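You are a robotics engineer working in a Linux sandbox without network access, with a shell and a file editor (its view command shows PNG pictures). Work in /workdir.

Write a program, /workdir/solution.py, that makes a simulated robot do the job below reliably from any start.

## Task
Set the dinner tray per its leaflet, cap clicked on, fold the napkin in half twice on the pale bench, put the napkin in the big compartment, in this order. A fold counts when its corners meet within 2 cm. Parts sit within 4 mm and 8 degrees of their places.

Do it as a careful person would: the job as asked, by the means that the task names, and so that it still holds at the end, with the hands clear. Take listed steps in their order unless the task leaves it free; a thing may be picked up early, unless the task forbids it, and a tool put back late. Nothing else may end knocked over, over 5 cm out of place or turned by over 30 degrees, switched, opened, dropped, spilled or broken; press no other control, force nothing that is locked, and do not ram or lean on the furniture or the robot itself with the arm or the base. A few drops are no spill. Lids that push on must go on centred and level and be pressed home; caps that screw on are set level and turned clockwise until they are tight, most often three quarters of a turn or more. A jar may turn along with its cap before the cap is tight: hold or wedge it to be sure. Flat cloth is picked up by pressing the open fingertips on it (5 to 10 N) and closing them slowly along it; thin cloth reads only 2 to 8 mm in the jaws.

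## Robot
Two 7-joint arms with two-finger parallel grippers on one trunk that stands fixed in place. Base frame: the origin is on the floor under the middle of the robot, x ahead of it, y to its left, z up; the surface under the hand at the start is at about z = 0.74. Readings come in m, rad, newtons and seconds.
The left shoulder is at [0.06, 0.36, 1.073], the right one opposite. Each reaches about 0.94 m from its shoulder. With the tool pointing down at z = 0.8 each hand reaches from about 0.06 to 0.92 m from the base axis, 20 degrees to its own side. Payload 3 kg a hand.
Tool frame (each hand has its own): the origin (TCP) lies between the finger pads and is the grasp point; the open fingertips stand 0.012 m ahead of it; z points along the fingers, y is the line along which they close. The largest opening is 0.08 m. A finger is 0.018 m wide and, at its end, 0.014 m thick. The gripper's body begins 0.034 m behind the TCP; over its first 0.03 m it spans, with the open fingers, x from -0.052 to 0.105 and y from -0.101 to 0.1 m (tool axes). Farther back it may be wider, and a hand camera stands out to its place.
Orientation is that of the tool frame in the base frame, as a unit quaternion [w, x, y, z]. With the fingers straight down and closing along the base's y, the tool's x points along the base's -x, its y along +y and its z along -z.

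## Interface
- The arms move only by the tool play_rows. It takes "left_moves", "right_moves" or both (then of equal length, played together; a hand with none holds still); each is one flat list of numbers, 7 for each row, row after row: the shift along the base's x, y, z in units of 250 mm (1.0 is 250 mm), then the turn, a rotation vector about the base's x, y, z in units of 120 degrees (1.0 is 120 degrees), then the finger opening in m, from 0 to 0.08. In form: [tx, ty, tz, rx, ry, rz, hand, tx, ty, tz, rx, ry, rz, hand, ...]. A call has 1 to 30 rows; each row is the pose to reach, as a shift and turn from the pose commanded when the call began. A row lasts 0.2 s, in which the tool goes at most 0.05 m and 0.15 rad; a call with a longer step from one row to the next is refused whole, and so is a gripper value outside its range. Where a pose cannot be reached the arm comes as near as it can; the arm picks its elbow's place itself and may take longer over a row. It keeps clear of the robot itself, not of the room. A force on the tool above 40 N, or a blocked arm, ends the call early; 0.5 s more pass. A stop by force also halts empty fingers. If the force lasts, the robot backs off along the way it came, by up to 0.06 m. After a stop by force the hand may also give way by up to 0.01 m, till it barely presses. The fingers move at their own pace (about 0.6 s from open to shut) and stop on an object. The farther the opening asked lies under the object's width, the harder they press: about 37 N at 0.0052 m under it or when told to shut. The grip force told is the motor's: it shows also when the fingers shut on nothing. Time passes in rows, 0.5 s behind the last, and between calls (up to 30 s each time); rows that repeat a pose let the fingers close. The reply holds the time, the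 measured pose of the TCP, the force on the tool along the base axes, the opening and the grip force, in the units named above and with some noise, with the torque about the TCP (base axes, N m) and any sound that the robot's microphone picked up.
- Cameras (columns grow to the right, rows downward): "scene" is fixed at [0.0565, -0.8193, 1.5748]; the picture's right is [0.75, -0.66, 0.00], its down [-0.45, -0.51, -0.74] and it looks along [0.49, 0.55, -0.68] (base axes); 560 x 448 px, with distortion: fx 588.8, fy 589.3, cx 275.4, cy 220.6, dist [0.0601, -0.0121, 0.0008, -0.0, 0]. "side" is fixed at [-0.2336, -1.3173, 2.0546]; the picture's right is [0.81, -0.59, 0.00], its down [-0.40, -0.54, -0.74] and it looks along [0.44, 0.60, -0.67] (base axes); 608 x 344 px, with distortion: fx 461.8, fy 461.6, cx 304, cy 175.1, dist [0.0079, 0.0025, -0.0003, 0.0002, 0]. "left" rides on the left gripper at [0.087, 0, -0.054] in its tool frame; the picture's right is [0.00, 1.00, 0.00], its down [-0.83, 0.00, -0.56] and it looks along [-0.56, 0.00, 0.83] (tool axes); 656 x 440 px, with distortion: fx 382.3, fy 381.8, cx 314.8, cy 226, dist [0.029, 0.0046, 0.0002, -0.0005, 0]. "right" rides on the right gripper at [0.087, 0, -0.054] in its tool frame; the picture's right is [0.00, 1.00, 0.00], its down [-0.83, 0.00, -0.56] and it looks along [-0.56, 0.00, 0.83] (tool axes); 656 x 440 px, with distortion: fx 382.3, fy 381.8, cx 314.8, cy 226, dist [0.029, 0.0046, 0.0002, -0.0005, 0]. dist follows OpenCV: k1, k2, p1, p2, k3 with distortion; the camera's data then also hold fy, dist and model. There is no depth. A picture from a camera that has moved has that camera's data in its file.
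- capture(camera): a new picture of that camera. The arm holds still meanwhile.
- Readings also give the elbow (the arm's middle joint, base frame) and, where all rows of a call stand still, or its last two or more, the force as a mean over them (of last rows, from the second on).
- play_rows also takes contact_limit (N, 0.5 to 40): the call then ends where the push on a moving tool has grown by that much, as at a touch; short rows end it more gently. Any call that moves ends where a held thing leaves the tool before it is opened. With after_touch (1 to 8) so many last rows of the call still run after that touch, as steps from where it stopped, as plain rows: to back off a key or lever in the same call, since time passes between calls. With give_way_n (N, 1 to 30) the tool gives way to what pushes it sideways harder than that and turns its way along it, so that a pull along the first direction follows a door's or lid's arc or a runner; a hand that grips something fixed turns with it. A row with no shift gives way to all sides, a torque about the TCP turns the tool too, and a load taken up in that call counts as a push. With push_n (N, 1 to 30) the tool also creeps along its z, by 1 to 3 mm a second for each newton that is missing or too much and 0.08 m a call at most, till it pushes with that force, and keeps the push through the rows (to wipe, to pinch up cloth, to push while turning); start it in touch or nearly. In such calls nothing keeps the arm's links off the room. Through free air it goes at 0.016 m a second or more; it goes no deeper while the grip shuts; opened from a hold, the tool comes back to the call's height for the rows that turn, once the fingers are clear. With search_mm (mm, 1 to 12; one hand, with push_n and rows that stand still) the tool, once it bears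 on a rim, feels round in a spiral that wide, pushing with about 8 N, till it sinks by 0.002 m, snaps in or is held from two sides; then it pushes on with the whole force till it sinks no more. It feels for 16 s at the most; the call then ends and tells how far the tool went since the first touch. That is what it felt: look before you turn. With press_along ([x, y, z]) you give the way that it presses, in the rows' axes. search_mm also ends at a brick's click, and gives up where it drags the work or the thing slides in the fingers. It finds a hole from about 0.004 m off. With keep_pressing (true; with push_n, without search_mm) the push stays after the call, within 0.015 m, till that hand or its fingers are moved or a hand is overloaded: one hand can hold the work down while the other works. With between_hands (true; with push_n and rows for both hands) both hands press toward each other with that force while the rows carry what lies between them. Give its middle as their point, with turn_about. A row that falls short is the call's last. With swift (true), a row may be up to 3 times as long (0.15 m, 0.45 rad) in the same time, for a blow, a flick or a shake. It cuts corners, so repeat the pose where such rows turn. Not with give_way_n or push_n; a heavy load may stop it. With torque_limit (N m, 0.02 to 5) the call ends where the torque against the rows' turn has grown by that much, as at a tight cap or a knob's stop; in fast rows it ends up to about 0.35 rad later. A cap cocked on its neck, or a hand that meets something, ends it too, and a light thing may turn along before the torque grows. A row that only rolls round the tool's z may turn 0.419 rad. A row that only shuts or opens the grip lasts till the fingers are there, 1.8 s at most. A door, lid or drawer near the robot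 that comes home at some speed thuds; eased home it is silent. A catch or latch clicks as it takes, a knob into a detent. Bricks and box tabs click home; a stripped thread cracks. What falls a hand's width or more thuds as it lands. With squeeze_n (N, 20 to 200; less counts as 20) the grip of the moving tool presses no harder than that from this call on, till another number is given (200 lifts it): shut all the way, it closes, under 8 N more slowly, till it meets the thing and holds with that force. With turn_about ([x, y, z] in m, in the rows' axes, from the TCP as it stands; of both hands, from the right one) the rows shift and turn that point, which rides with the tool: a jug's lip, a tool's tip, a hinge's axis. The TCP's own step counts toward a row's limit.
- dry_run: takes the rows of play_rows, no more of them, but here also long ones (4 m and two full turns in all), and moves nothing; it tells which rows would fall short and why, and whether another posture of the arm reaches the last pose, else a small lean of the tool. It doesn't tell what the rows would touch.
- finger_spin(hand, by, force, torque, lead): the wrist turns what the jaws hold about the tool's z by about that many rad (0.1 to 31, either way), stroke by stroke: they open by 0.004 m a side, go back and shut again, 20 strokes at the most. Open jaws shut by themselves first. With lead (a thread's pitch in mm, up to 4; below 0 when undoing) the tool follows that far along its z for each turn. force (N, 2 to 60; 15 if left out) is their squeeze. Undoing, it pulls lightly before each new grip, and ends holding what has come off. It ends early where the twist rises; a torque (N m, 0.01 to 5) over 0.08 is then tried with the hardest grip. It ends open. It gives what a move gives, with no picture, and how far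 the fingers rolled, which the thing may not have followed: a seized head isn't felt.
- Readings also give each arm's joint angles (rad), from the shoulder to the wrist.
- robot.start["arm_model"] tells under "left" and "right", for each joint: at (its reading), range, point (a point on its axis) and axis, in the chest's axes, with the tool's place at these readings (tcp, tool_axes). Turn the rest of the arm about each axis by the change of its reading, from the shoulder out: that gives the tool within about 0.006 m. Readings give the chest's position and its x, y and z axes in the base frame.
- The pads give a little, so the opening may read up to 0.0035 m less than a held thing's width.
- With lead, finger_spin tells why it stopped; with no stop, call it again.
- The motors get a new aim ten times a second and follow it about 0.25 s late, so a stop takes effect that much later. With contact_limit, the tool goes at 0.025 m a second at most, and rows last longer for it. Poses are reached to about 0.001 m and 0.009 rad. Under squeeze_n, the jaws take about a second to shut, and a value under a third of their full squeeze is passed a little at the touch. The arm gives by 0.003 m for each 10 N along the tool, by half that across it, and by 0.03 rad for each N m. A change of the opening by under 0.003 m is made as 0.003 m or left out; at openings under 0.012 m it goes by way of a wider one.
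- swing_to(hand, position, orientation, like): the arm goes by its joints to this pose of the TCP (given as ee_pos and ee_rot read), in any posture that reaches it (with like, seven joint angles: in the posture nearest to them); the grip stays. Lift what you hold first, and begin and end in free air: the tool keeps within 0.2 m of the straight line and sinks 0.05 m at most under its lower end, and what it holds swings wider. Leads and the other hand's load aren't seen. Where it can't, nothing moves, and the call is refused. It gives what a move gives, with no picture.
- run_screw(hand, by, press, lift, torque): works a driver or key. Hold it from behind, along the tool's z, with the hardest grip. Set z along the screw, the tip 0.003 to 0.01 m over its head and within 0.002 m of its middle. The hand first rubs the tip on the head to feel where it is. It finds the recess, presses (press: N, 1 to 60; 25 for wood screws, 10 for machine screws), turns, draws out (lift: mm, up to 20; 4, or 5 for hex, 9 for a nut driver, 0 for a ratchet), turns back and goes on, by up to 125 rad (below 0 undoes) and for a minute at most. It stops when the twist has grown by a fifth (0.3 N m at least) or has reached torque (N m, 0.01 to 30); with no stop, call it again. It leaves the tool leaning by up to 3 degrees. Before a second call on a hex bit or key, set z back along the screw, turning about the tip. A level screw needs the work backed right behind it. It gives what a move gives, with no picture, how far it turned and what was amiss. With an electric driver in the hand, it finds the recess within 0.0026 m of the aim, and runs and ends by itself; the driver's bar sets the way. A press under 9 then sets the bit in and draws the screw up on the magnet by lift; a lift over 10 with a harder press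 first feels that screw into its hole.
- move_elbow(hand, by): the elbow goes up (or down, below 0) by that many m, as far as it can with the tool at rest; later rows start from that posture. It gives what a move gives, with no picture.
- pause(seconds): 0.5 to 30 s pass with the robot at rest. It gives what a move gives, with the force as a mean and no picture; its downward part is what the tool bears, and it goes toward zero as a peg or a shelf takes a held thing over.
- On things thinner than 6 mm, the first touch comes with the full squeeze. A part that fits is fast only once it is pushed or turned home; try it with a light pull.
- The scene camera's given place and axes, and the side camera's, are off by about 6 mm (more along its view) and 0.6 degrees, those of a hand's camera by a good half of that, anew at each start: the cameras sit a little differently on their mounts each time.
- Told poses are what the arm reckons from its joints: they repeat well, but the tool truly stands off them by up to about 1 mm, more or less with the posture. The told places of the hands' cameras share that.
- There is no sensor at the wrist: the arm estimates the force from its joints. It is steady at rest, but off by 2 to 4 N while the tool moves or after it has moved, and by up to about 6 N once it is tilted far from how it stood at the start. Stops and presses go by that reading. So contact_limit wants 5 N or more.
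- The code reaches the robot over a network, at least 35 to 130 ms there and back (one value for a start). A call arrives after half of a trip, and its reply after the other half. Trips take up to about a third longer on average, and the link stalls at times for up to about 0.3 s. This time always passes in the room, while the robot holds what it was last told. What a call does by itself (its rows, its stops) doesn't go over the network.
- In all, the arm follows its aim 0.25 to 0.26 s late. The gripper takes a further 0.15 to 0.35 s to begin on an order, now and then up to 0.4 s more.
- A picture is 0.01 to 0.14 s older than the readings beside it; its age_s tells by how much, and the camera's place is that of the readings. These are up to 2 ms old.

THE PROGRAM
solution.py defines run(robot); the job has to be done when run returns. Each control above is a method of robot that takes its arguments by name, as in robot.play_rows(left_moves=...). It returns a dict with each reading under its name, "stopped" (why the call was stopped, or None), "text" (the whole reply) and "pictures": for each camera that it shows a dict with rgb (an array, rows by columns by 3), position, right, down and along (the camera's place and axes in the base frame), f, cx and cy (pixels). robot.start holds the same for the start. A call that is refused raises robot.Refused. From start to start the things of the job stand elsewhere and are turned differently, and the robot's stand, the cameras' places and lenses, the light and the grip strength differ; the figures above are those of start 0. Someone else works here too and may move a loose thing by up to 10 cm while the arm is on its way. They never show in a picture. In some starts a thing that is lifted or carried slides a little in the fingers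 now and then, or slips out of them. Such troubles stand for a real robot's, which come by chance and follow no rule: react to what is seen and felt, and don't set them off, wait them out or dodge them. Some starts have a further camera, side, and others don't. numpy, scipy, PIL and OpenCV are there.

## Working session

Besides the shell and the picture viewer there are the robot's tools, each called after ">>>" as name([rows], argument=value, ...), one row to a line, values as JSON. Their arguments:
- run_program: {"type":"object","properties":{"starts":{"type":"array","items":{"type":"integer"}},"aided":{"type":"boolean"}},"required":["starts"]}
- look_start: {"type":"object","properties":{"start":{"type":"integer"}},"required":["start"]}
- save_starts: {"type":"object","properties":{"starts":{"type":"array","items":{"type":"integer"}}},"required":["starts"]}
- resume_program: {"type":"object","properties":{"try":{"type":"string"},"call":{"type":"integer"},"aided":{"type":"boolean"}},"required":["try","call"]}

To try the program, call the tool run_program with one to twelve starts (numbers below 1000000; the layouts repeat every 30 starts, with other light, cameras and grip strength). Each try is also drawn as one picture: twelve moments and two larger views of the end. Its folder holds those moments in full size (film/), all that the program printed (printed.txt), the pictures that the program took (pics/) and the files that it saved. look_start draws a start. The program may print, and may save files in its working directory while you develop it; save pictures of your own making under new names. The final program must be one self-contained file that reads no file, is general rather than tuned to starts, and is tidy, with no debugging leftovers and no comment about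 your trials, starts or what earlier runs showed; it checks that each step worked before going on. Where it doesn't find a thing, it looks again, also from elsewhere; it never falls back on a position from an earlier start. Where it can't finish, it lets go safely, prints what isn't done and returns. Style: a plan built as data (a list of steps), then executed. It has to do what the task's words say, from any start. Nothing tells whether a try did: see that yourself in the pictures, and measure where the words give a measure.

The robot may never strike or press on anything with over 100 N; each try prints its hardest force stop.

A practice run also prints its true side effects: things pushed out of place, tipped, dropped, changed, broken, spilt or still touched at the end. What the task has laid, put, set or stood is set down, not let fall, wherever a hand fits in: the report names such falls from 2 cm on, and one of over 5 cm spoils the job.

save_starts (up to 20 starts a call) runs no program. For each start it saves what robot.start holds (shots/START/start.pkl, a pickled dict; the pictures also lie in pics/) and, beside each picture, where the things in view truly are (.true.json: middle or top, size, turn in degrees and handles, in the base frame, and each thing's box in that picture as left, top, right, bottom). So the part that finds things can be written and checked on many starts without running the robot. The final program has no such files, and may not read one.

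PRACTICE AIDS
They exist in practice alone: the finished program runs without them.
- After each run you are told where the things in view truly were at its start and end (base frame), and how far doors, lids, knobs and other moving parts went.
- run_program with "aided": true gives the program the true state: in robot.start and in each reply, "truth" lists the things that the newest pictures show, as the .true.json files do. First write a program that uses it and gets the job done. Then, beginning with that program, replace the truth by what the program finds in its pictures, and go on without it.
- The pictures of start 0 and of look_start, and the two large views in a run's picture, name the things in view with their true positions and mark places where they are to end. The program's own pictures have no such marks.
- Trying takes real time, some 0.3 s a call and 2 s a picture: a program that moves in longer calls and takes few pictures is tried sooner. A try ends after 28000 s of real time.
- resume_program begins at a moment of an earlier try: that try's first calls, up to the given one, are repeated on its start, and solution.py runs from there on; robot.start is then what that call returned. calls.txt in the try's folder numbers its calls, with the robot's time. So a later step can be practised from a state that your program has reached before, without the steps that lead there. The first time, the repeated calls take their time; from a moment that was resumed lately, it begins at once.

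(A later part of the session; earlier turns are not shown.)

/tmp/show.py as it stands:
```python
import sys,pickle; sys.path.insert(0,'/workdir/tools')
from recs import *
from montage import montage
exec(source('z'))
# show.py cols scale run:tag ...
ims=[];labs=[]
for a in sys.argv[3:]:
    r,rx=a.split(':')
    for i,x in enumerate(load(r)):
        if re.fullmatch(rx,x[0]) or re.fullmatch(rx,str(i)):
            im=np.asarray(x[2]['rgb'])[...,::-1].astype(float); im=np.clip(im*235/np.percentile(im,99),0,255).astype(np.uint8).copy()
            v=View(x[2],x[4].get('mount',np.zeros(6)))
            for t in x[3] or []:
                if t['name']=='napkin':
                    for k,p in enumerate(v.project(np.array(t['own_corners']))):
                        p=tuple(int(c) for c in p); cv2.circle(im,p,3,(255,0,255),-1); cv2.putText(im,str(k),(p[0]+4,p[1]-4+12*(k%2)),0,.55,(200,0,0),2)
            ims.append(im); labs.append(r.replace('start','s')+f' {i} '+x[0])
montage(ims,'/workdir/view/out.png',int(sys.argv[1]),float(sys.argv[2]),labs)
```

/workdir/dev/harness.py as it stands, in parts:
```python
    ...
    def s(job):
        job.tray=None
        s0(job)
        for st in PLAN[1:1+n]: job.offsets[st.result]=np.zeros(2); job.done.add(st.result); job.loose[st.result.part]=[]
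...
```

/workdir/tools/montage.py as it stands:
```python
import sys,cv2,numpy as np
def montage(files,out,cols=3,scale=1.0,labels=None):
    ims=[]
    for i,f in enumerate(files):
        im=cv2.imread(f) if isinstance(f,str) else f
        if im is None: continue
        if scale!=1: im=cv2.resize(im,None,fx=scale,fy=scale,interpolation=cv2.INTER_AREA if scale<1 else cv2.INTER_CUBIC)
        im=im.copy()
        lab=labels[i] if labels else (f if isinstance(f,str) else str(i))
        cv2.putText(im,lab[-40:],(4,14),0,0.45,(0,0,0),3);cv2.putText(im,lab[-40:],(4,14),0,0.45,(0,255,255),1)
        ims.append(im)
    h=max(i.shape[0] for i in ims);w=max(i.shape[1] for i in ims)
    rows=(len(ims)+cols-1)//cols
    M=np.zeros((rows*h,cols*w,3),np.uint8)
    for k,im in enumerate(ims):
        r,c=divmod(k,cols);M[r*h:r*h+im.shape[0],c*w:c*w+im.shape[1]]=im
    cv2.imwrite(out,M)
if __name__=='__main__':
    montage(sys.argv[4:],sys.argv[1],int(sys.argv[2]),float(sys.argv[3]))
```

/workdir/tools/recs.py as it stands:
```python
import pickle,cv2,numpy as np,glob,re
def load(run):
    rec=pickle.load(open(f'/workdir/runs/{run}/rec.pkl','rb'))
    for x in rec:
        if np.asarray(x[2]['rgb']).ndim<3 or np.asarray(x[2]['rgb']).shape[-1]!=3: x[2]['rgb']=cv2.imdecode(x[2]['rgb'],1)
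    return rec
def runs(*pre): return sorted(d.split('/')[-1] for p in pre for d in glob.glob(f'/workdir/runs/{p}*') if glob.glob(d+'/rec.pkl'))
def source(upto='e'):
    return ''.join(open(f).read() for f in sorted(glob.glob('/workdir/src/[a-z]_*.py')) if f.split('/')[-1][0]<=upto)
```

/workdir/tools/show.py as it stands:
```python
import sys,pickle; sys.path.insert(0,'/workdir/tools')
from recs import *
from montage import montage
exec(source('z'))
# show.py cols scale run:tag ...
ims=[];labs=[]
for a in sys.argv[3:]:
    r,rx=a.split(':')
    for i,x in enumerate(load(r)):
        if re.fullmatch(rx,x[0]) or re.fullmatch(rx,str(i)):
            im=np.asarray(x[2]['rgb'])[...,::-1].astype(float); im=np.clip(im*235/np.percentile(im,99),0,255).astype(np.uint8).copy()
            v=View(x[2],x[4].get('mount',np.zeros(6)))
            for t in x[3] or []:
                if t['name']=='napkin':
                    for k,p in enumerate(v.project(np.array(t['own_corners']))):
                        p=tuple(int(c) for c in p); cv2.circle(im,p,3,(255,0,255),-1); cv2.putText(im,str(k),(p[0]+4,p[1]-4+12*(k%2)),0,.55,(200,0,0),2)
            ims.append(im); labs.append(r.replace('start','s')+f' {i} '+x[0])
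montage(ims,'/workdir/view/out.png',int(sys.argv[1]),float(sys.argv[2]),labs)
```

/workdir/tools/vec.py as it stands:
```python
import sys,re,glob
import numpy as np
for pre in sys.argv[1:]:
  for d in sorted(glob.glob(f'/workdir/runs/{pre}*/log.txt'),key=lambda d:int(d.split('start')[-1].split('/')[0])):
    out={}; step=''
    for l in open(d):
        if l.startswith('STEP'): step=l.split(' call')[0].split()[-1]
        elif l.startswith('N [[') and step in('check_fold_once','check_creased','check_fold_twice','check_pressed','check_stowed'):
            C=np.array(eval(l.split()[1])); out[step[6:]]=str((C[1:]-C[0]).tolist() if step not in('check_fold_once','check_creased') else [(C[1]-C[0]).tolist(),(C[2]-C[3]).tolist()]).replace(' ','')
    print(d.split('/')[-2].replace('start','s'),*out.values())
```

>>> run_program(starts=[152,162,167,182,192,150,151,158,160,161,163,165], aided=true)

```text
start 152: the program ran to its end; ended at 346 s after 153 calls; force stops 0; side effects: none; picture: runs/116_start152/film.png
truly, at the start (base frame, m): tea cup middle [0.449, 0.182, 0.78], turned -95.0 degrees; dipping dish middle [0.442, 0.1, 0.757], turned -95.0 degrees; vinegar flask middle [0.435, 0.024, 0.779], turned -95.0 degrees; tea cup lid middle [0.523, 0.135, 0.758], turned -95.0 degrees; walnut chopstick middle [0.353, 0.11, 0.759], turned -95.0 degrees; walnut chopstick middle [0.387, 0.107, 0.759], turned -95.0 degrees; flask cap middle [0.515, 0.045, 0.754], turned -95.0 degrees; napkin middle [0.672, 0.265, 0.757], its own corners [[0.613, 0.327, 0.741], [0.594, 0.187, 0.741], [0.751, 0.199, 0.741], [0.734, 0.344, 0.741]], 25% lying open; pale bench top [0.696, -0.25, 0.74], turned -90.0 degrees; big compartment top [0.576, -0.525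, 0.745], turned -90.0 degrees; grey prep tray middle [0.445, 0.102, 0.748], turned -95.0 degrees; dinner tray leaflet middle [0.768, -0.142, 0.873], turned -82.0 degrees; bamboo peg middle [0.465, 0.525, 0.791], turned -90.0 degrees; bamboo peg middle [0.509, 0.525, 0.791], turned -90.0 degrees; bamboo peg middle [0.553, 0.525, 0.791], turned -90.0 degrees; bamboo peg middle [0.597, 0.525, 0.791], turned -90.0 degrees
truly, at the end (base frame, m): tea cup middle [0.449, 0.182, 0.78], turned -95.0 degrees; dipping dish middle [0.442, 0.1, 0.757], turned -95.0 degrees; vinegar flask middle [0.41, 0.025, 0.779], turned -99.0 degrees; tea cup lid middle [0.523, 0.135, 0.758], turned -95.0 degrees; walnut chopstick middle [0.353, 0.11, 0.759], turned -95.0 degrees; walnut chopstick middle [0.387, 0.107, 0.759], turned -95.0 degrees; flask cap middle [0.515, 0.045, 0.754], turned -95.0 degrees; napkin middle [0.582, -0.528, 0.75], its own corners [[0.513, -0.441, 0.747], [0.517, -0.45, 0.746], [0.525, -0.438, 0.751], [0.521, -0.435, 0.751]], 27% lying open; pale bench top [0.696, -0.25, 0.74], turned -90.0 degrees; big compartment top [0.576, -0.525, 0.745], turned -90.0 degrees; dinner tray middle [0.521, -0.525, 0.748], turned -90.0 degrees; bamboo peg middle [0.465, 0.525, 0.791], turned -90.0 degrees; bamboo peg middle [0.509, 0.525, 0.791], turned -90.0 degrees; bamboo peg middle [0.465, 0.57, 0.791], turned -90.0 degrees; bamboo peg middle [0.553, 0.525, 0.791], turned -90.0 degrees; bamboo peg middle [0.509, 0.57, 0.791], turned -90.0 degrees

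start 162: the program ran to its end; ended at 365 s after 154 calls; force stops 0; side effects: none; picture: runs/116_start162/film.png
truly, at the start (base frame, m): tea cup middle [0.441, 0.177, 0.78], turned -93.0 degrees; dipping dish middle [0.438, 0.095, 0.757], turned -93.0 degrees; vinegar flask middle [0.434, 0.019, 0.779], turned -93.0 degrees; tea cup lid middle [0.517, 0.133, 0.758], turned -93.0 degrees; walnut chopstick middle [0.349, 0.101, 0.759], turned -93.0 degrees; walnut chopstick middle [0.383, 0.1, 0.759], turned -93.0 degrees; flask cap middle [0.513, 0.044, 0.754], turned -93.0 degrees; napkin middle [0.672, 0.265, 0.757], its own corners [[0.613, 0.327, 0.741], [0.594, 0.187, 0.741], [0.751, 0.199, 0.741], [0.734, 0.344, 0.741]], 25% lying open; pale bench top [0.696, -0.25, 0.74], turned -90.0 degrees; big compartment top [0.576, -0.525, 0.745], turned -90.0 degrees; dinner tray leaflet middle [0.748, -0.129, 0.873], turned -89.0 degrees; bamboo peg middle [0.597, 0.525, 0.791], turned -90.0 degrees; bamboo peg middle [0.553, 0.525, 0.791], turned -90.0 degrees; bamboo peg middle [0.509, 0.525, 0.791], turned -90.0 degrees; bamboo peg middle [0.465, 0.525, 0.791], turned -90.0 degrees; grey prep tray middle [0.441, 0.097, 0.748], turned -93.0 degrees
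truly, at the end (base frame, m): tea cup middle [0.441, 0.177, 0.78], turned -93.0 degrees; dipping dish middle [0.437, 0.095, 0.757], turned -93.0 degrees; vinegar flask middle [0.374, -0.004, 0.763], turned -80.0 degrees; tea cup lid middle [0.517, 0.133, 0.758], turned -93.0 degrees; walnut chopstick middle [0.345, 0.102, 0.755], turned -102.0 degrees; walnut chopstick middle [0.373, 0.103, 0.754], turned -115.0 degrees; flask cap middle [0.513, 0.044, 0.754], turned -93.0 degrees; napkin middle [0.58, -0.526, 0.749], its own corners [[0.515, -0.433, 0.747], [0.519, -0.437, 0.746], [0.525, -0.441, 0.756], [0.521, -0.437, 0.749]], 26% lying open; pale bench top [0.696, -0.25, 0.74], turned -90.0 degrees; big compartment top [0.576, -0.525, 0.745], turned -90.0 degrees; dinner tray middle [0.521, -0.525, 0.748], turned -90.0 degrees; bamboo peg middle [0.465, 0.525, 0.791], turned -90.0 degrees; bamboo peg middle [0.509, 0.525, 0.791], turned -90.0 degrees; bamboo peg middle [0.465, 0.57, 0.791], turned -90.0 degrees; bamboo peg middle [0.553, 0.525, 0.791], turned -90.0 degrees; bamboo peg middle [0.509, 0.57, 0.791], turned -90.0 degrees

start 167: the program ran to its end; ended at 369 s after 160 calls; force stops 0; side effects: none; picture: runs/116_start167/film.png
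truly, at the start (base frame, m): tea cup middle [0.431, 0.167, 0.78], turned -90.0 degrees; dipping dish middle [0.432, 0.085, 0.757], turned -90.0 degrees; vinegar flask middle [0.432, 0.009, 0.779], turned -90.0 degrees; tea cup lid middle [0.509, 0.127, 0.758], turned -90.0 degrees; walnut chopstick middle [0.343, 0.086, 0.759], turned -90.0 degrees; walnut chopstick middle [0.377, 0.086, 0.759], turned -90.0 degrees; flask cap middle [0.51, 0.037, 0.754], turned -90.0 degrees; napkin middle [0.672, 0.265, 0.757], its own corners [[0.613, 0.327, 0.741], [0.594, 0.187, 0.741], [0.751, 0.199, 0.741], [0.734, 0.344, 0.741]], 25% lying open; pale bench top [0.696, -0.25, 0.74], turned -90.0 degrees; big compartment top [0.576, -0.525, 0.745], turned -90.0 degrees; dinner tray leaflet middle [0.77, -0.17, 0.873], turned -93.0 degrees; bamboo peg middle [0.509, 0.525, 0.791], turned -90.0 degrees; bamboo peg middle [0.465, 0.525, 0.791], turned -90.0 degrees; grey prep tray middle [0.435, 0.087, 0.748], turned -90.0 degrees; bamboo peg middle [0.553, 0.525, 0.791], turned -90.0 degrees; bamboo peg middle [0.597, 0.525, 0.791], turned -90.0 degrees
truly, at the end (base frame, m): tea cup middle [0.431, 0.167, 0.78], turned -90.0 degrees; dipping dish middle [0.432, 0.085, 0.757], turned -90.0 degrees; vinegar flask middle [0.426, 0.01, 0.779], turned -88.0 degrees; tea cup lid middle [0.509, 0.127, 0.758], turned -90.0 degrees; walnut chopstick middle [0.343, 0.086, 0.759], turned -90.0 degrees; walnut chopstick middle [0.377, 0.086, 0.759], turned -90.0 degrees; flask cap middle [0.51, 0.037, 0.754], turned -90.0 degrees; napkin middle [0.587, -0.525, 0.749], its own corners [[0.517, -0.435, 0.749], [0.525, -0.441, 0.747], [0.522, -0.444, 0.755], [0.516, -0.444, 0.748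]], 27% lying open; pale bench top [0.696, -0.25, 0.74], turned -90.0 degrees; big compartment top [0.576, -0.525, 0.745], turned -90.0 degrees; dinner tray middle [0.521, -0.525, 0.748], turned -90.0 degrees; bamboo peg middle [0.465, 0.525, 0.791], turned -90.0 degrees; bamboo peg middle [0.509, 0.525, 0.791], turned -90.0 degrees; bamboo peg middle [0.465, 0.57, 0.791], turned -90.0 degrees; bamboo peg middle [0.553, 0.525, 0.791], turned -90.0 degrees; bamboo peg middle [0.509, 0.57, 0.791], turned -90.0 degrees

start 182: the program ran to its end; ended at 331 s after 141 calls; force stops 0; side effects: none; picture: runs/116_start182/film.png
truly, at the start (base frame, m): tea cup middle [0.449, 0.182, 0.78], turned -95.0 degrees; dipping dish middle [0.442, 0.1, 0.757], turned -95.0 degrees; vinegar flask middle [0.435, 0.024, 0.779], turned -95.0 degrees; tea cup lid middle [0.523, 0.135, 0.758], turned -95.0 degrees; walnut chopstick middle [0.353, 0.109, 0.759], turned -95.0 degrees; walnut chopstick middle [0.387, 0.107, 0.759], turned -95.0 degrees; flask cap middle [0.515, 0.045, 0.754], turned -95.0 degrees; napkin middle [0.672, 0.264, 0.757], its own corners [[0.613, 0.327, 0.741], [0.594, 0.187, 0.741], [0.751, 0.198, 0.741], [0.734, 0.344, 0.741]], 25% lying open; pale bench top [0.696, -0.25, 0.74], turned -90.0 degrees; big compartment top [0.576, -0.525, 0.745], turned -90.0 degrees; grey prep tray middle [0.445, 0.102, 0.748], turned -95.0 degrees; dinner tray leaflet middle [0.768, -0.142, 0.873], turned -82.0 degrees; bamboo peg middle [0.553, 0.525, 0.791], turned -90.0 degrees; bamboo peg middle [0.597, 0.525, 0.791], turned -90.0 degrees; bamboo peg middle [0.509, 0.525, 0.791], turned -90.0 degrees; bamboo peg middle [0.465, 0.525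, 0.791], turned -90.0 degrees
truly, at the end (base frame, m): tea cup middle [0.449, 0.182, 0.78], turned -95.0 degrees; dipping dish middle [0.442, 0.1, 0.757], turned -95.0 degrees; vinegar flask middle [0.369, 0.004, 0.763], turned -99.0 degrees; tea cup lid middle [0.523, 0.135, 0.758], turned -95.0 degrees; walnut chopstick middle [0.349, 0.11, 0.759], turned -100.0 degrees; walnut chopstick middle [0.379, 0.1, 0.778], turned -114.0 degrees; flask cap middle [0.515, 0.045, 0.754], turned -95.0 degrees; napkin middle [0.584, -0.527, 0.749], its own corners [[0.529, -0.425, 0.753], [0.533, -0.432, 0.747], [0.532, -0.442, 0.756], [0.529, -0.435, 0.756]], 27% lying open; pale bench top [0.696, -0.25, 0.74], turned -90.0 degrees; big compartment top [0.576, -0.525, 0.745], turned -90.0 degrees; dinner tray middle [0.521, -0.525, 0.748], turned -90.0 degrees; bamboo peg middle [0.465, 0.525, 0.791], turned -90.0 degrees; bamboo peg middle [0.509, 0.525, 0.791], turned -90.0 degrees; bamboo peg middle [0.465, 0.57, 0.791], turned -90.0 degrees; bamboo peg middle [0.553, 0.525, 0.791], turned -90.0 degrees; bamboo peg middle [0.509, 0.57, 0.791], turned -90.0 degrees

start 192: the program ran to its end; ended at 351 s after 155 calls; force stops 0; side effects: none; picture: runs/116_start192/film.png
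truly, at the start (base frame, m): tea cup middle [0.441, 0.177, 0.78], turned -93.0 degrees; dipping dish middle [0.438, 0.095, 0.757], turned -93.0 degrees; vinegar flask middle [0.434, 0.019, 0.779], turned -93.0 degrees; tea cup lid middle [0.517, 0.133, 0.758], turned -93.0 degrees; walnut chopstick middle [0.349, 0.101, 0.759], turned -93.0 degrees; walnut chopstick middle [0.383, 0.1, 0.759], turned -93.0 degrees; flask cap middle [0.513, 0.044, 0.754], turned -93.0 degrees; napkin middle [0.672, 0.265, 0.757], its own corners [[0.613, 0.327, 0.741], [0.594, 0.187, 0.741], [0.751, 0.199, 0.741], [0.734, 0.344, 0.741]], 25% lying open; pale bench top [0.696, -0.25, 0.74], turned -90.0 degrees; big compartment top [0.576, -0.525, 0.745], turned -90.0 degrees; dinner tray leaflet middle [0.748, -0.129, 0.873], turned -89.0 degrees; grey prep tray middle [0.441, 0.097, 0.748], turned -93.0 degrees; bamboo peg middle [0.509, 0.525, 0.791], turned -90.0 degrees; bamboo peg middle [0.465, 0.525, 0.791], turned -90.0 degrees; bamboo peg middle [0.553, 0.525, 0.791], turned -90.0 degrees; bamboo peg middle [0.597, 0.525, 0.791], turned -90.0 degrees
truly, at the end (base frame, m): tea cup middle [0.441, 0.177, 0.78], turned -93.0 degrees; dipping dish middle [0.437, 0.095, 0.757], turned -93.0 degrees; vinegar flask middle [0.371, 0.014, 0.763], turned -78.0 degrees; tea cup lid middle [0.517, 0.133, 0.758], turned -93.0 degrees; walnut chopstick middle [0.34, 0.11, 0.757], turned -99.0 degrees; walnut chopstick middle [0.38, 0.115, 0.754], turned -114.0 degrees; flask cap middle [0.513, 0.044, 0.754], turned -93.0 degrees; napkin middle [0.581, -0.532, 0.749], its own corners [[0.513, -0.444, 0.747], [0.517, -0.454, 0.746], [0.523, -0.444, 0.755], [0.519, -0.44, 0.754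]], 26% lying open; pale bench top [0.696, -0.25, 0.74], turned -90.0 degrees; big compartment top [0.576, -0.525, 0.745], turned -90.0 degrees; dinner tray middle [0.521, -0.525, 0.748], turned -90.0 degrees; bamboo peg middle [0.465, 0.525, 0.791], turned -90.0 degrees; bamboo peg middle [0.509, 0.525, 0.791], turned -90.0 degrees; bamboo peg middle [0.465, 0.57, 0.791], turned -90.0 degrees; bamboo peg middle [0.553, 0.525, 0.791], turned -90.0 degrees; bamboo peg middle [0.509, 0.57, 0.791], turned -90.0 degrees

start 150: the program ran to its end; ended at 392 s after 172 calls; force stops 0; side effects: none; picture: runs/116_start150/film.png
truly, at the start (base frame, m): tea cup middle [0.459, 0.168, 0.78], turned -90.0 degrees; dipping dish middle [0.459, 0.086, 0.757], turned -90.0 degrees; vinegar flask middle [0.459, 0.01, 0.779], turned -90.0 degrees; tea cup lid middle [0.537, 0.128, 0.758], turned -90.0 degrees; walnut chopstick middle [0.37, 0.088, 0.759], turned -90.0 degrees; walnut chopstick middle [0.404, 0.088, 0.759], turned -90.0 degrees; flask cap middle [0.537, 0.038, 0.754], turned -90.0 degrees; napkin middle [0.672, 0.264, 0.757], its own corners [[0.613, 0.327, 0.741], [0.594, 0.187, 0.741], [0.751, 0.198, 0.741], [0.734, 0.344, 0.741]], 25% lying open; pale bench top [0.696, -0.25, 0.74], turned -90.0 degrees; big compartment top [0.576, -0.525, 0.745], turned -90.0 degrees; grey prep tray middle [0.462, 0.088, 0.748], turned -90.0 degrees; dinner tray leaflet middle [0.873, -0.265, 0.873], turned -94.0 degrees; bamboo peg middle [0.509, 0.525, 0.791], turned -90.0 degrees; bamboo peg middle [0.465, 0.525, 0.791], turned -90.0 degrees; bamboo peg middle [0.553, 0.525, 0.791], turned -90.0 degrees; bamboo peg middle [0.597, 0.525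, 0.791], turned -90.0 degrees
truly, at the end (base frame, m): tea cup middle [0.459, 0.168, 0.78], turned -90.0 degrees; dipping dish middle [0.459, 0.086, 0.757], turned -90.0 degrees; vinegar flask middle [0.459, 0.01, 0.779], turned -89.0 degrees; tea cup lid middle [0.537, 0.128, 0.758], turned -90.0 degrees; walnut chopstick middle [0.37, 0.088, 0.759], turned -90.0 degrees; walnut chopstick middle [0.404, 0.088, 0.759], turned -90.0 degrees; flask cap middle [0.537, 0.038, 0.754], turned -90.0 degrees; napkin middle [0.583, -0.527, 0.749], its own corners [[0.516, -0.435, 0.751], [0.519, -0.441, 0.749], [0.517, -0.449, 0.755], [0.513, -0.446, 0.755]], 27% lying open; pale bench top [0.696, -0.25, 0.74], turned -90.0 degrees; big compartment top [0.576, -0.525, 0.745], turned -90.0 degrees; dinner tray middle [0.521, -0.525, 0.748], turned -90.0 degrees; bamboo peg middle [0.465, 0.525, 0.791], turned -90.0 degrees; bamboo peg middle [0.509, 0.525, 0.791], turned -90.0 degrees; bamboo peg middle [0.465, 0.57, 0.791], turned -90.0 degrees; bamboo peg middle [0.553, 0.525, 0.791], turned -90.0 degrees; bamboo peg middle [0.509, 0.57, 0.791], turned -90.0 degrees

start 151: the program ran to its end; ended at 295 s after 130 calls; force stops 0; side effects: none; picture: runs/116_start151/film.png
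truly, at the start (base frame, m): tea cup middle [0.444, 0.179, 0.78], turned -92.0 degrees; dipping dish middle [0.441, 0.097, 0.757], turned -92.0 degrees; vinegar flask middle [0.439, 0.021, 0.779], turned -92.0 degrees; tea cup lid middle [0.52, 0.137, 0.758], turned -92.0 degrees; walnut chopstick middle [0.352, 0.102, 0.759], turned -92.0 degrees; walnut chopstick middle [0.386, 0.101, 0.759], turned -92.0 degrees; flask cap middle [0.518, 0.047, 0.754], turned -92.0 degrees; napkin middle [0.672, 0.264, 0.757], its own corners [[0.613, 0.327, 0.741], [0.594, 0.187, 0.741], [0.751, 0.198, 0.741], [0.734, 0.344, 0.741]], 25% lying open; pale bench top [0.696, -0.25, 0.74], turned -90.0 degrees; big compartment top [0.576, -0.525, 0.745], turned -90.0 degrees; bamboo peg middle [0.597, 0.525, 0.791], turned -90.0 degrees; bamboo peg middle [0.553, 0.525, 0.791], turned -90.0 degrees; bamboo peg middle [0.597, 0.57, 0.791], turned -90.0 degrees; bamboo peg middle [0.553, 0.57, 0.791], turned -90.0 degrees; chopstick cup middle [0.686, 0.548, 0.79], turned -90.0 degrees; peg block middle [0.531, 0.547, 0.749], turned -90.0 degrees
truly, at the end (base frame, m): tea cup middle [0.444, 0.179, 0.78], turned -92.0 degrees; dipping dish middle [0.441, 0.097, 0.757], turned -92.0 degrees; vinegar flask middle [0.439, 0.021, 0.779], turned -92.0 degrees; tea cup lid middle [0.52, 0.137, 0.758], turned -92.0 degrees; walnut chopstick middle [0.352, 0.102, 0.759], turned -92.0 degrees; walnut chopstick middle [0.386, 0.101, 0.759], turned -92.0 degrees; flask cap middle [0.518, 0.047, 0.754], turned -92.0 degrees; napkin middle [0.576, -0.534, 0.749], its own corners [[0.508, -0.445, 0.752], [0.513, -0.449, 0.749], [0.508, -0.456, 0.758], [0.506, -0.451, 0.758]], 27% lying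 open; pale bench top [0.696, -0.25, 0.74], turned -90.0 degrees; big compartment top [0.576, -0.525, 0.745], turned -90.0 degrees; dinner tray middle [0.521, -0.525, 0.748], turned -90.0 degrees; dinner tray leaflet middle [0.876, -0.372, 0.873], turned -92.0 degrees

start 158: the program ran to its end; ended at 298 s after 129 calls; force stops 0; side effects: none; picture: runs/116_start158/film.png
truly, at the start (base frame, m): tea cup middle [0.448, 0.187, 0.78], turned -91.0 degrees; dipping dish middle [0.448, 0.105, 0.757], turned -91.0 degrees; vinegar flask middle [0.447, 0.029, 0.779], turned -91.0 degrees; tea cup lid middle [0.526, 0.146, 0.758], turned -91.0 degrees; walnut chopstick middle [0.359, 0.108, 0.759], turned -91.0 degrees; walnut chopstick middle [0.393, 0.107, 0.759], turned -91.0 degrees; flask cap middle [0.525, 0.056, 0.754], turned -91.0 degrees; napkin middle [0.672, 0.264, 0.757], its own corners [[0.613, 0.327, 0.741], [0.594, 0.187, 0.741], [0.751, 0.198, 0.741], [0.734, 0.344, 0.741]], 25% lying open; pale bench top [0.696, -0.25, 0.74], turned -90.0 degrees; big compartment top [0.576, -0.525, 0.745], turned -90.0 degrees; bamboo peg middle [0.597, 0.525, 0.791], turned -90.0 degrees; bamboo peg middle [0.553, 0.525, 0.791], turned -90.0 degrees; bamboo peg middle [0.509, 0.525, 0.791], turned -90.0 degrees; dinner tray leaflet middle [0.857, -0.216, 0.873], turned -100.0 degrees; chopstick cup middle [0.686, 0.548, 0.79], turned -90.0 degrees; bamboo peg middle [0.597, 0.57, 0.791], turned -90.0 degrees
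truly, at the end (base frame, m): tea cup middle [0.448, 0.187, 0.78], turned -91.0 degrees; dipping dish middle [0.448, 0.105, 0.757], turned -91.0 degrees; vinegar flask middle [0.447, 0.029, 0.779], turned -91.0 degrees; tea cup lid middle [0.526, 0.146, 0.758], turned -91.0 degrees; walnut chopstick middle [0.359, 0.108, 0.759], turned -91.0 degrees; walnut chopstick middle [0.393, 0.107, 0.759], turned -91.0 degrees; flask cap middle [0.525, 0.056, 0.754], turned -91.0 degrees; napkin middle [0.571, -0.535, 0.75], its own corners [[0.502, -0.448, 0.747], [0.505, -0.454, 0.746], [0.501, -0.461, 0.755], [0.497, -0.454, 0.753]], 27% lying open; pale bench top [0.696, -0.25, 0.74], turned -90.0 degrees; big compartment top [0.576, -0.525, 0.745], turned -90.0 degrees; dinner tray middle [0.521, -0.525, 0.748], turned -90.0 degrees; bamboo peg middle [0.465, 0.525, 0.791], turned -90.0 degrees; bamboo peg middle [0.509, 0.525, 0.791], turned -90.0 degrees; bamboo peg middle [0.465, 0.57, 0.791], turned -90.0 degrees; bamboo peg middle [0.509, 0.57, 0.791], turned -90.0 degrees; bamboo peg middle [0.553, 0.57, 0.791], turned -90.0 degrees

start 160: the program ran to its end; ended at 332 s after 146 calls; force stops 0; side effects: none; picture: runs/116_start160/film.png
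truly, at the start (base frame, m): tea cup middle [0.456, 0.187, 0.78], turned -95.0 degrees; dipping dish middle [0.448, 0.105, 0.757], turned -95.0 degrees; vinegar flask middle [0.441, 0.03, 0.779], turned -95.0 degrees; tea cup lid middle [0.53, 0.14, 0.758], turned -95.0 degrees; walnut chopstick middle [0.36, 0.116, 0.759], turned -95.0 degrees; walnut chopstick middle [0.394, 0.112, 0.759], turned -95.0 degrees; flask cap middle [0.521, 0.05, 0.754], turned -95.0 degrees; napkin middle [0.672, 0.265, 0.757], its own corners [[0.613, 0.327, 0.741], [0.594, 0.187, 0.741], [0.751, 0.199, 0.741], [0.734, 0.344, 0.741]], 25% lying open; pale bench top [0.696, -0.25, 0.74], turned -90.0 degrees; big compartment top [0.576, -0.525, 0.745], turned -90.0 degrees; dinner tray leaflet middle [0.864, -0.34, 0.873], turned -99.0 degrees; grey prep tray middle [0.451, 0.107, 0.748], turned -95.0 degrees; bamboo peg middle [0.597, 0.525, 0.791], turned -90.0 degrees; bamboo peg middle [0.553, 0.525, 0.791], turned -90.0 degrees; bamboo peg middle [0.509, 0.525, 0.791], turned -90.0 degrees; bamboo peg middle [0.465, 0.525, 0.791], turned -90.0 degrees
truly, at the end (base frame, m): tea cup middle [0.456, 0.187, 0.78], turned -95.0 degrees; dipping dish middle [0.448, 0.105, 0.757], turned -95.0 degrees; vinegar flask middle [0.441, 0.03, 0.779], turned -95.0 degrees; tea cup lid middle [0.53, 0.14, 0.758], turned -95.0 degrees; walnut chopstick middle [0.36, 0.116, 0.759], turned -95.0 degrees; walnut chopstick middle [0.394, 0.112, 0.759], turned -95.0 degrees; flask cap middle [0.521, 0.05, 0.754], turned -95.0 degrees; napkin middle [0.575, -0.532, 0.749], its own corners [[0.506, -0.446, 0.754], [0.51, -0.445, 0.747], [0.498, -0.461, 0.755], [0.497, -0.46, 0.754]], 27%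 lying open; pale bench top [0.696, -0.25, 0.74], turned -90.0 degrees; big compartment top [0.576, -0.525, 0.745], turned -90.0 degrees; dinner tray middle [0.521, -0.525, 0.748], turned -90.0 degrees; bamboo peg middle [0.465, 0.525, 0.791], turned -90.0 degrees; dinner tray leaflet middle [0.864, -0.34, 0.873], turned -99.0 degrees; bamboo peg middle [0.509, 0.525, 0.791], turned -90.0 degrees; bamboo peg middle [0.465, 0.57, 0.791], turned -90.0 degrees; bamboo peg middle [0.553, 0.525, 0.791], turned -90.0 degrees

start 161: the program ran to its end; ended at 366 s after 155 calls; force stops 0; side effects: none; picture: runs/116_start161/film.png
truly, at the start (base frame, m): tea cup middle [0.459, 0.198, 0.78], turned -90.0 degrees; dipping dish middle [0.46, 0.116, 0.757], turned -90.0 degrees; vinegar flask middle [0.46, 0.04, 0.779], turned -90.0 degrees; tea cup lid middle [0.537, 0.159, 0.758], turned -90.0 degrees; walnut chopstick middle [0.371, 0.117, 0.759], turned -90.0 degrees; walnut chopstick middle [0.405, 0.117, 0.759], turned -90.0 degrees; flask cap middle [0.538, 0.069, 0.754], turned -90.0 degrees; napkin middle [0.672, 0.265, 0.757], its own corners [[0.613, 0.327, 0.741], [0.594, 0.187, 0.741], [0.751, 0.199, 0.741], [0.734, 0.344, 0.741]], 25% lying open; pale bench top [0.696, -0.25, 0.74], turned -90.0 degrees; big compartment top [0.576, -0.525, 0.745], turned -90.0 degrees; grey prep tray middle [0.463, 0.118, 0.748], turned -90.0 degrees; dinner tray leaflet middle [0.86, -0.252, 0.873], turned -79.0 degrees; bamboo peg middle [0.553, 0.525, 0.791], turned -90.0 degrees; bamboo peg middle [0.597, 0.525, 0.791], turned -90.0 degrees; dinner tray middle [0.521, -0.525, 0.748], turned -90.0 degrees; bamboo peg middle [0.509, 0.525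, 0.791], turned -90.0 degrees
truly, at the end (base frame, m): tea cup middle [0.459, 0.198, 0.78], turned -90.0 degrees; dipping dish middle [0.46, 0.116, 0.757], turned -90.0 degrees; vinegar flask middle [0.46, 0.04, 0.779], turned -90.0 degrees; tea cup lid middle [0.537, 0.159, 0.758], turned -90.0 degrees; walnut chopstick middle [0.371, 0.117, 0.759], turned -90.0 degrees; walnut chopstick middle [0.405, 0.117, 0.759], turned -90.0 degrees; flask cap middle [0.538, 0.069, 0.754], turned -90.0 degrees; napkin middle [0.579, -0.536, 0.751], its own corners [[0.502, -0.459, 0.748], [0.507, -0.465, 0.747], [0.506, -0.462, 0.76], [0.497, -0.463, 0.753]], 26% lying open; pale bench top [0.696, -0.25, 0.74], turned -90.0 degrees; big compartment top [0.576, -0.525, 0.745], turned -90.0 degrees; dinner tray middle [0.521, -0.525, 0.748], turned -90.0 degrees; dinner tray leaflet middle [0.86, -0.252, 0.873], turned -79.0 degrees; chopstick cup middle [0.686, 0.548, 0.79], turned -90.0 degrees

start 163: the program ran to its end; ended at 286 s after 129 calls; force stops 0; side effects: none; picture: runs/116_start163/film.png
truly, at the start (base frame, m): tea cup middle [0.452, 0.189, 0.78], turned -95.0 degrees; dipping dish middle [0.445, 0.107, 0.757], turned -95.0 degrees; vinegar flask middle [0.438, 0.031, 0.779], turned -95.0 degrees; tea cup lid middle [0.526, 0.142, 0.758], turned -95.0 degrees; walnut chopstick middle [0.356, 0.117, 0.759], turned -95.0 degrees; walnut chopstick middle [0.39, 0.114, 0.759], turned -95.0 degrees; flask cap middle [0.518, 0.053, 0.754], turned -95.0 degrees; napkin middle [0.672, 0.265, 0.757], its own corners [[0.613, 0.327, 0.741], [0.594, 0.187, 0.741], [0.751, 0.199, 0.741], [0.734, 0.344, 0.741]], 25% lying open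; pale bench top [0.696, -0.25, 0.74], turned -90.0 degrees; big compartment top [0.576, -0.525, 0.745], turned -90.0 degrees; dinner tray leaflet middle [0.849, -0.197, 0.873], turned -102.0 degrees; bamboo peg middle [0.597, 0.525, 0.791], turned -90.0 degrees; bamboo peg middle [0.553, 0.525, 0.791], turned -90.0 degrees; bamboo peg middle [0.597, 0.57, 0.791], turned -90.0 degrees; chopstick cup middle [0.686, 0.548, 0.79], turned -90.0 degrees; bamboo peg middle [0.553, 0.57, 0.791], turned -90.0 degrees
truly, at the end (base frame, m): tea cup middle [0.452, 0.189, 0.78], turned -95.0 degrees; dipping dish middle [0.445, 0.107, 0.757], turned -95.0 degrees; vinegar flask middle [0.438, 0.031, 0.779], turned -95.0 degrees; tea cup lid middle [0.526, 0.142, 0.758], turned -95.0 degrees; walnut chopstick middle [0.356, 0.117, 0.759], turned -95.0 degrees; walnut chopstick middle [0.39, 0.114, 0.759], turned -95.0 degrees; flask cap middle [0.518, 0.053, 0.754], turned -95.0 degrees; napkin middle [0.578, -0.534, 0.751], its own corners [[0.51, -0.447, 0.747], [0.514, -0.454, 0.746], [0.499, -0.461, 0.753], [0.497, -0.46, 0.747]], 27% lying open; pale bench top [0.696, -0.25, 0.74], turned -90.0 degrees; big compartment top [0.576, -0.525, 0.745], turned -90.0 degrees; dinner tray middle [0.521, -0.525, 0.748], turned -90.0 degrees; bamboo peg middle [0.465, 0.525, 0.791], turned -90.0 degrees; bamboo peg middle [0.509, 0.525, 0.791], turned -90.0 degrees; bamboo peg middle [0.465, 0.57, 0.791], turned -90.0 degrees; bamboo peg middle [0.553, 0.525, 0.791], turned -90.0 degrees; bamboo peg middle [0.509, 0.57, 0.791], turned -90.0 degrees

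start 165: the program ran to its end; ended at 299 s after 127 calls; force stops 0; side effects: none; picture: runs/116_start165/film.png
truly, at the start (base frame, m): tea cup middle [0.445, 0.176, 0.78], turned -92.0 degrees; dipping dish middle [0.442, 0.094, 0.757], turned -92.0 degrees; vinegar flask middle [0.439, 0.019, 0.779], turned -92.0 degrees; tea cup lid middle [0.522, 0.133, 0.758], turned -92.0 degrees; walnut chopstick middle [0.353, 0.1, 0.759], turned -92.0 degrees; walnut chopstick middle [0.387, 0.099, 0.759], turned -92.0 degrees; flask cap middle [0.518, 0.043, 0.754], turned -92.0 degrees; napkin middle [0.672, 0.265, 0.757], its own corners [[0.613, 0.327, 0.741], [0.594, 0.187, 0.741], [0.751, 0.199, 0.741], [0.734, 0.344, 0.741]], 25% lying open; pale bench top [0.696, -0.25, 0.74], turned -90.0 degrees; big compartment top [0.576, -0.525, 0.745], turned -90.0 degrees; grey prep tray middle [0.445, 0.096, 0.748], turned -92.0 degrees; dinner tray leaflet middle [0.828, -0.206, 0.873], turned -87.0 degrees; bamboo peg middle [0.509, 0.525, 0.791], turned -90.0 degrees; dinner tray middle [0.521, -0.525, 0.748], turned -90.0 degrees; bamboo peg middle [0.465, 0.525, 0.791], turned -90.0 degrees; bamboo peg middle [0.553, 0.525, 0.791], turned -90.0 degrees
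truly, at the end (base frame, m): tea cup middle [0.445, 0.176, 0.78], turned -92.0 degrees; dipping dish middle [0.442, 0.094, 0.757], turned -92.0 degrees; vinegar flask middle [0.439, 0.019, 0.779], turned -92.0 degrees; tea cup lid middle [0.522, 0.133, 0.758], turned -92.0 degrees; walnut chopstick middle [0.353, 0.1, 0.759], turned -92.0 degrees; walnut chopstick middle [0.387, 0.099, 0.759], turned -92.0 degrees; flask cap middle [0.518, 0.043, 0.754], turned -92.0 degrees; napkin middle [0.577, -0.528, 0.751], its own corners [[0.507, -0.445, 0.747], [0.51, -0.455, 0.746], [0.516, -0.437, 0.753], [0.512, -0.435, 0.75]], 27% lying open; pale bench top [0.696, -0.25, 0.74], turned -90.0 degrees; big compartment top [0.576, -0.525, 0.745], turned -90.0 degrees; dinner tray middle [0.521, -0.525, 0.748], turned -90.0 degrees; bamboo peg middle [0.465, 0.525, 0.791], turned -90.0 degrees; bamboo peg middle [0.509, 0.525, 0.791], turned -90.0 degrees; bamboo peg middle [0.465, 0.57, 0.791], turned -90.0 degrees; bamboo peg middle [0.553, 0.525, 0.791], turned -90.0 degrees; bamboo peg middle [0.509, 0.57, 0.791], turned -90.0 degrees
```

```bash
cd /workdir; python3 tools/sum.py 116; python3 tools/ly.py 116; python3 tools/vec.py 116
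```

```text
116_s150 sp 0.93/.88; sm 0.98/.92; HANG; sm 1.0/.95; sm 1.0/.95; F1 15,8; F2 13; pr 11; END 15
116_s151 sp 0.95/.89; sm 1.0/.94; F1 14,8; F2 17; pr 13; END 13
116_s152 sp 0.9/.85; sm 0.98/.92; HANG; sm 1.0/.95; F1 13,8; F2 20; pr 20; END 16
116_s158 sp 0.95/.90; sm 0.99/.94; F1 11,6; F2 15; pr 13; END 15
116_s160 sp 0.92/.87; sm 0.98/.94; sm 1.0/.95; F1 10,9; F2 18; pr 17; END 22
116_s161 sp 0.91/.85; sm 0.95/.90; HANG; sm 1.0/.95; F1 9,8; F2 18; pr 15; END 13
116_s162 sp 0.89/.83; sm 0.98/.92; HANG; sm 1.0/.95; F1 14,8; F2 15; pr 12; END 16
116_s163 sp 0.95/.90; sm 0.99/.94; F1 12,8; F2 15; pr 15; END 19
116_s165 sp 0.95/.89; sm 0.99/.94; F1 12,8; F2 22; pr 21; END 20
116_s167 sp 0.87/.82; sm 0.99/.93; HANG; sm 1.0/.95; F1 14,12; F2 15; pr 13; END 12
116_s182 sp 0.93/.87; sm 0.99/.93; sm 1.0/.94; F1 14,11; F2 14; pr 14; END 18
116_s192 sp 0.86/.81; sm 0.97/.91; HANG; sm 1.0/.95; F1 14,9; F2 22; pr 22; END 16
_s150 1 yaw 0.7 c3-h0 [ 4 16] h1-h0 [-67 -4] c3-h2 [ 1 19] c0 swerve 23 free-c0 [-7 -2] err [6 1] h3-h2 [-55 16] h3-c0 [ 40 -25] c3-h3 [-34 22] c3-c0 [-1 -2]
_s151 1 yaw 3.9 c3-h0 [ 5 15] h1-h0 [-63 -7] c3-h2 [ 1 16] c0 swerve 34 free-c0 [-5 -3] err [ 1 -1] h3-h2 [-56  9] h3-c0 [ 45 -23] c3-h3 [-41 20] c3-c0 [-2 -5]
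_s152 1 yaw 0.0 c3-h0 [ 8 15] h1-h0 [-66 -5] c3-h2 [ 2 17] c0 swerve 29 free-c0 [-2 1] err [1 4] h3-h2 [-47 26] h3-c0 [ 46 -22] c3-h3 [-27 23] c3-c0 [10 7]
_s158 1 yaw -0.9 c3-h0 [ 8 14] h1-h0 [-68 -5] c3-h2 [ 2 18] c0 swerve 13 free-c0 [-6 -2] err [2 0] h3-h2 [-55 18] h3-c0 [ 41 -20] c3-h3 [-39 14] c3-c0 [-5 -4]
_s160 1 yaw 0.9 c3-h0 [ 5 13] h1-h0 [-68 -5] c3-h2 [ 1 15] c0 swerve 17 free-c0 [-11 -4] err [0 1] h3-h2 [-55  7] h3-c0 [ 38 -23] c3-h3 [-43 15] c3-c0 [ -9 -10]
_s161 1 yaw 0.0 c3-h0 [ 7 15] h1-h0 [-66 -6] c3-h2 [ 3 12] c0 swerve 16 free-c0 [-9 5] err [-1 4] h3-h2 [-51 17] h3-c0 [ 42 -19] c3-h3 [-37 27] c3-c0 [-1 4]
_s162 1 yaw 0.0 c3-h0 [ 5 14] h1-h0 [-67 -6] c3-h2 [ 5 12] c0 swerve 29 free-c0 [0 2] err [4 4] h3-h2 [-44 28] h3-c0 [ 49 -22] c3-h3 [-39 17] c3-c0 [5 0]
_s163 1 yaw 0.2 c3-h0 [ 6 12] h1-h0 [-67 -5] c3-h2 [ 3 13] c0 swerve 19 free-c0 [-7 -2] err [2 3] h3-h2 [-50 14] h3-c0 [ 41 -22] c3-h3 [-46 10] c3-c0 [-11 -8]
_s165 1 yaw 0.0 c3-h0 [ 4 12] h1-h0 [-68 -5] c3-h2 [ 1 14] c0 swerve 22 free-c0 [3 0] err [ 4 -3] h3-h2 [-46 26] h3-c0 [ 49 -14] c3-h3 [-35 20] c3-c0 [ 7 11]
_s167 1 yaw 0.0 c3-h0 [ 6 15] h1-h0 [-67 -4] c3-h2 [1 4] c0 swerve 20 free-c0 [3 3] err [3 3] h3-h2 [-47 19] h3-c0 [ 51 -19] c3-h3 [-41 13] c3-c0 [4 1]
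_s182 1 yaw 0.7 c3-h0 [ 6 16] h1-h0 [-66 -4] c3-h2 [ 0 16] c0 swerve 24 free-c0 [-4 3] err [1 6] h3-h2 [-50 17] h3-c0 [ 46 -23] c3-h3 [-38 18] c3-c0 [ 3 -3]
_s192 1 yaw 0.4 c3-h0 [ 7 15] h1-h0 [-65 -5] c3-h2 [ 1 17] c0 swerve 29 free-c0 [2 0] err [3 1] h3-h2 [-41 26] h3-c0 [ 51 -21] c3-h3 [-35 37] c3-c0 [ 8 11]
116_s150 [[6,-14,2],[5,-6,-1]] [[3,-9,-1],[3,-9,9],[-1,-2,8]] [[3,-8,0],[2,-8,8],[-2,-2,6]] [[3,-6,-2],[1,-14,4],[-3,-11,4]]
116_s151 [[7,-10,-6],[4,-7,-1]] [[5,-10,-3],[4,-11,12],[-2,-5,9]] [[5,-10,-2],[2,-9,9],[-3,-4,7]] [[5,-4,-3],[0,-11,6],[-2,-6,6]]
116_s152 [[6,-11,1],[4,-7,-1]] [[4,-11,-1],[10,2,6],[10,7,5]] [[3,-11,-1],[9,2,4],[9,7,4]] [[4,-9,-1],[12,3,4],[8,6,4]]
116_s158 [[4,-10,-2],[3,-5,-1]] [[3,-10,-1],[1,-10,11],[-5,-4,8]] [[3,-9,0],[0,-9,9],[-6,-4,8]] [[3,-6,-1],[-1,-13,8],[-5,-6,6]]
116_s160 [[3,-5,-8],[5,-7,-1]] [[1,-4,-7],[-7,-14,5],[-9,-10,5]] [[4,-4,-4],[-6,-14,6],[-8,-10,5]] [[4,1,-7],[-8,-15,1],[-9,-14,0]]
116_s161 [[0,-9,-1],[2,-8,-1]] [[1,-9,-1],[7,2,12],[-1,4,-1]] [[2,-9,-1],[6,2,9],[0,6,-1]] [[5,-6,-1],[4,-3,12],[-5,-4,5]]
116_s162 [[2,-14,2],[4,-7,-1]] [[3,-10,0],[10,-2,11],[5,0,0]] [[4,-10,0],[9,-2,8],[5,0,0]] [[4,-4,-1],[10,-8,9],[6,-4,2]]
116_s163 [[4,-11,-2],[3,-7,-1]] [[4,-9,0],[-5,-11,9],[-11,-8,2]] [[4,-9,0],[-6,-11,7],[-11,-8,2]] [[4,-7,-1],[-11,-14,6],[-13,-13,0]]
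116_s165 [[6,-10,0],[5,-6,-2]] [[4,-10,0],[11,7,8],[7,11,4]] [[3,-10,0],[10,8,7],[6,11,3]] [[3,-10,-1],[9,8,6],[5,10,3]]
116_s167 [[9,-11,1],[6,-10,-2]] [[9,-9,-2],[12,-2,9],[4,1,0]] [[8,-9,-1],[10,-2,8],[3,2,0]] [[8,-6,-2],[5,-9,6],[-1,-9,-1]]
116_s182 [[8,-11,-1],[5,-10,-1]] [[3,-9,-7],[6,-12,4],[3,-3,4]] [[4,-10,-5],[6,-12,4],[2,-4,5]] [[4,-7,-6],[3,-17,3],[0,-10,3]]
116_s192 [[4,-13,2],[5,-8,-1]] [[3,-10,0],[10,4,8],[8,11,4]] [[3,-10,0],[9,4,6],[8,11,3]] [[4,-10,-1],[10,0,8],[6,4,7]]
```

```bash
cd /workdir; cat > tools/stage.py <<'E'
import sys,re,glob,ast,numpy as np
# c3 and c2 relative to the left hand's release spot, stage by stage
A=[]
for pre in sys.argv[1:]:
  for d in sorted(glob.glob(f'/workdir/runs/{pre}_*')):
    L=open(d+'/log.txt').read().split('\n'); s=[i for i,l in enumerate(L) if l.startswith('STEP') and ' fold_twice call' in l]
    if not s: continue
    H=None;rows=[]
    for l in L[s[-1]:]:
        m=re.search(r'l\[\d+\] (\[.*?\]).*?o=([\d.]+).*r\[\d+\] (\[.*?\])',l)
        if m: H=np.array(ast.literal_eval(m[1]))*1000
        if l.startswith('N ') and '[[' in l: rows.append((l.split()[1][:4],np.array(ast.literal_eval(l[l.index('[['):l.index(']]')+2])),H))
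        if 'press_hem' in l: break
    k=[i for i,r in enumerate(rows) if r[0]=='rele']
    if not k: continue
    k=k[0]; H=np.r_[rows[k][2][:2],740]; f=lambda v:'(%3d %3d %2d)'%tuple(np.round(v))
    print(d[-3:],'m %2d'%(H[1]-rows[k-1][2][1]),'held',f(rows[k-1][1][3]-rows[k-1][2]+[0,0,0]),'c3',*[f(r[1][3]-H) for r in rows[k:k+3]],'c0',*[f(r[1][0]-H) for r in rows[k-1:k+3:3]])
E
python3 tools/stage.py 115 116; python3 tools/show.py 4 0.4 "116_start192:released|iron" "116_start163:released|iron" "116_start165:released" "116_start160:released"
```

```text
122 m 30 held (  1  17 -13) c3 (-38  28 16) (-38  29  4) (-36  28  4) c0 (-56  13  2) (-50  11  2)
123 m 16 held (  2  17 -13) c3 (-37  12 22) (-30  11 22) (-38  13 13) c0 (-45  17  4) (-39  16  3)
124 m 26 held (  0   6  2) c3 (-43  19 12) (-39  20 11) (-38  25  1) c0 (-47  16  5) (-44  16  5)
125 m 26 held (  2  16 -13) c3 (-36  24 20) (-32  21 20) (-35  23 10) c0 (-45  19  6) (-40  14  1)
126 m 26 held (  2  13 -13) c3 (-45  19 11) (-41  19  9) (-38  20  7) c0 (-49  13  2) (-42  13  2)
129 m 10 held (  1   3  3) c3 (-47  10  6) (-40  12  7) (-36  18  5) c0 (-48  20 11) (-36  26  5)
132 m 31 held (  1  16 -13) c3 (-28  29 21) (-18  27 21) (-22  32  5) c0 (-52  12  2) (-43  11  1)
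137 m 29 held (  0  14 -14) c3 ( -6  20 15) (-36  24 22) (-44  25  5) c0 (-52  15  3) (-51  12  1)
139 m 25 held (  1  13 -13) c3 ( 11  11  7) (-34  17 14) (-34  17 10) c0 (-47  13  4) (-36  10  2)
140 m 19 held (  1  16 -12) c3 (-39  23 17) (-34  11 16) (-34  13  6) c0 (-54  17  2) (-46   4  1)
150 m 16 held (  1  19 -13) c3 (-35  25 20) (-33  20 18) (-34  22 11) c0 (-39  23 12) (-33  24  3)
151 m  9 held (  1  16 -13) c3 (-43  17 20) (-39  18 20) (-41  20 13) c0 (-45  24  7) (-39  25  4)
152 m 26 held (  2  17 -14) c3 (-32  25 20) (-26  21 17) (-27  23  7) c0 (-46  23  3) (-37  16  2)
158 m 17 held (  2  18 -13) c3 (-43  14 17) (-37  14 17) (-39  14 10) c0 (-40  20  5) (-34  18  2)
160 m  7 held (  1  15 -13) c3 (-35  12 23) (-32  14 23) (-43  15 14) c0 (-39  23 14) (-34  25  9)
161 m 16 held (  3  12  4) c3 (-43  22  5) (-39  25  5) (-37  27  1) c0 (-41  20  2) (-36  23  2)
162 m 27 held (  5  12  5) c3 ( 19   9 19) (-42  16  3) (-39  17  1) c0 (-49  22  1) (-44  17  1)
163 m 13 held (  3  13 14) c3 (  3  12 21) (-49  10  3) (-46  10  3) c0 (-41  22  5) (-35  18  1)
165 m 25 held (  1  14 -13) c3 (-35  22 19) (-32  19 19) (-35  20  5) c0 (-49  14  1) (-42   9  1)
167 m 19 held (  1   4  4) c3 (-46  14  8) (-42   6  8) (-41  13  4) c0 (-50  20  3) (-45  12  4)
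182 m 16 held (  0  16 -13) c3 (-34  22 22) (-31  16 22) (-38  18 12) c0 (-46  22 12) (-41  21  8)
192 m 26 held (  1  17 -14) c3 (-43  32  4) (-38  36  4) (-35  37  5) c0 (-50  21  3) (-43  26  1)
```

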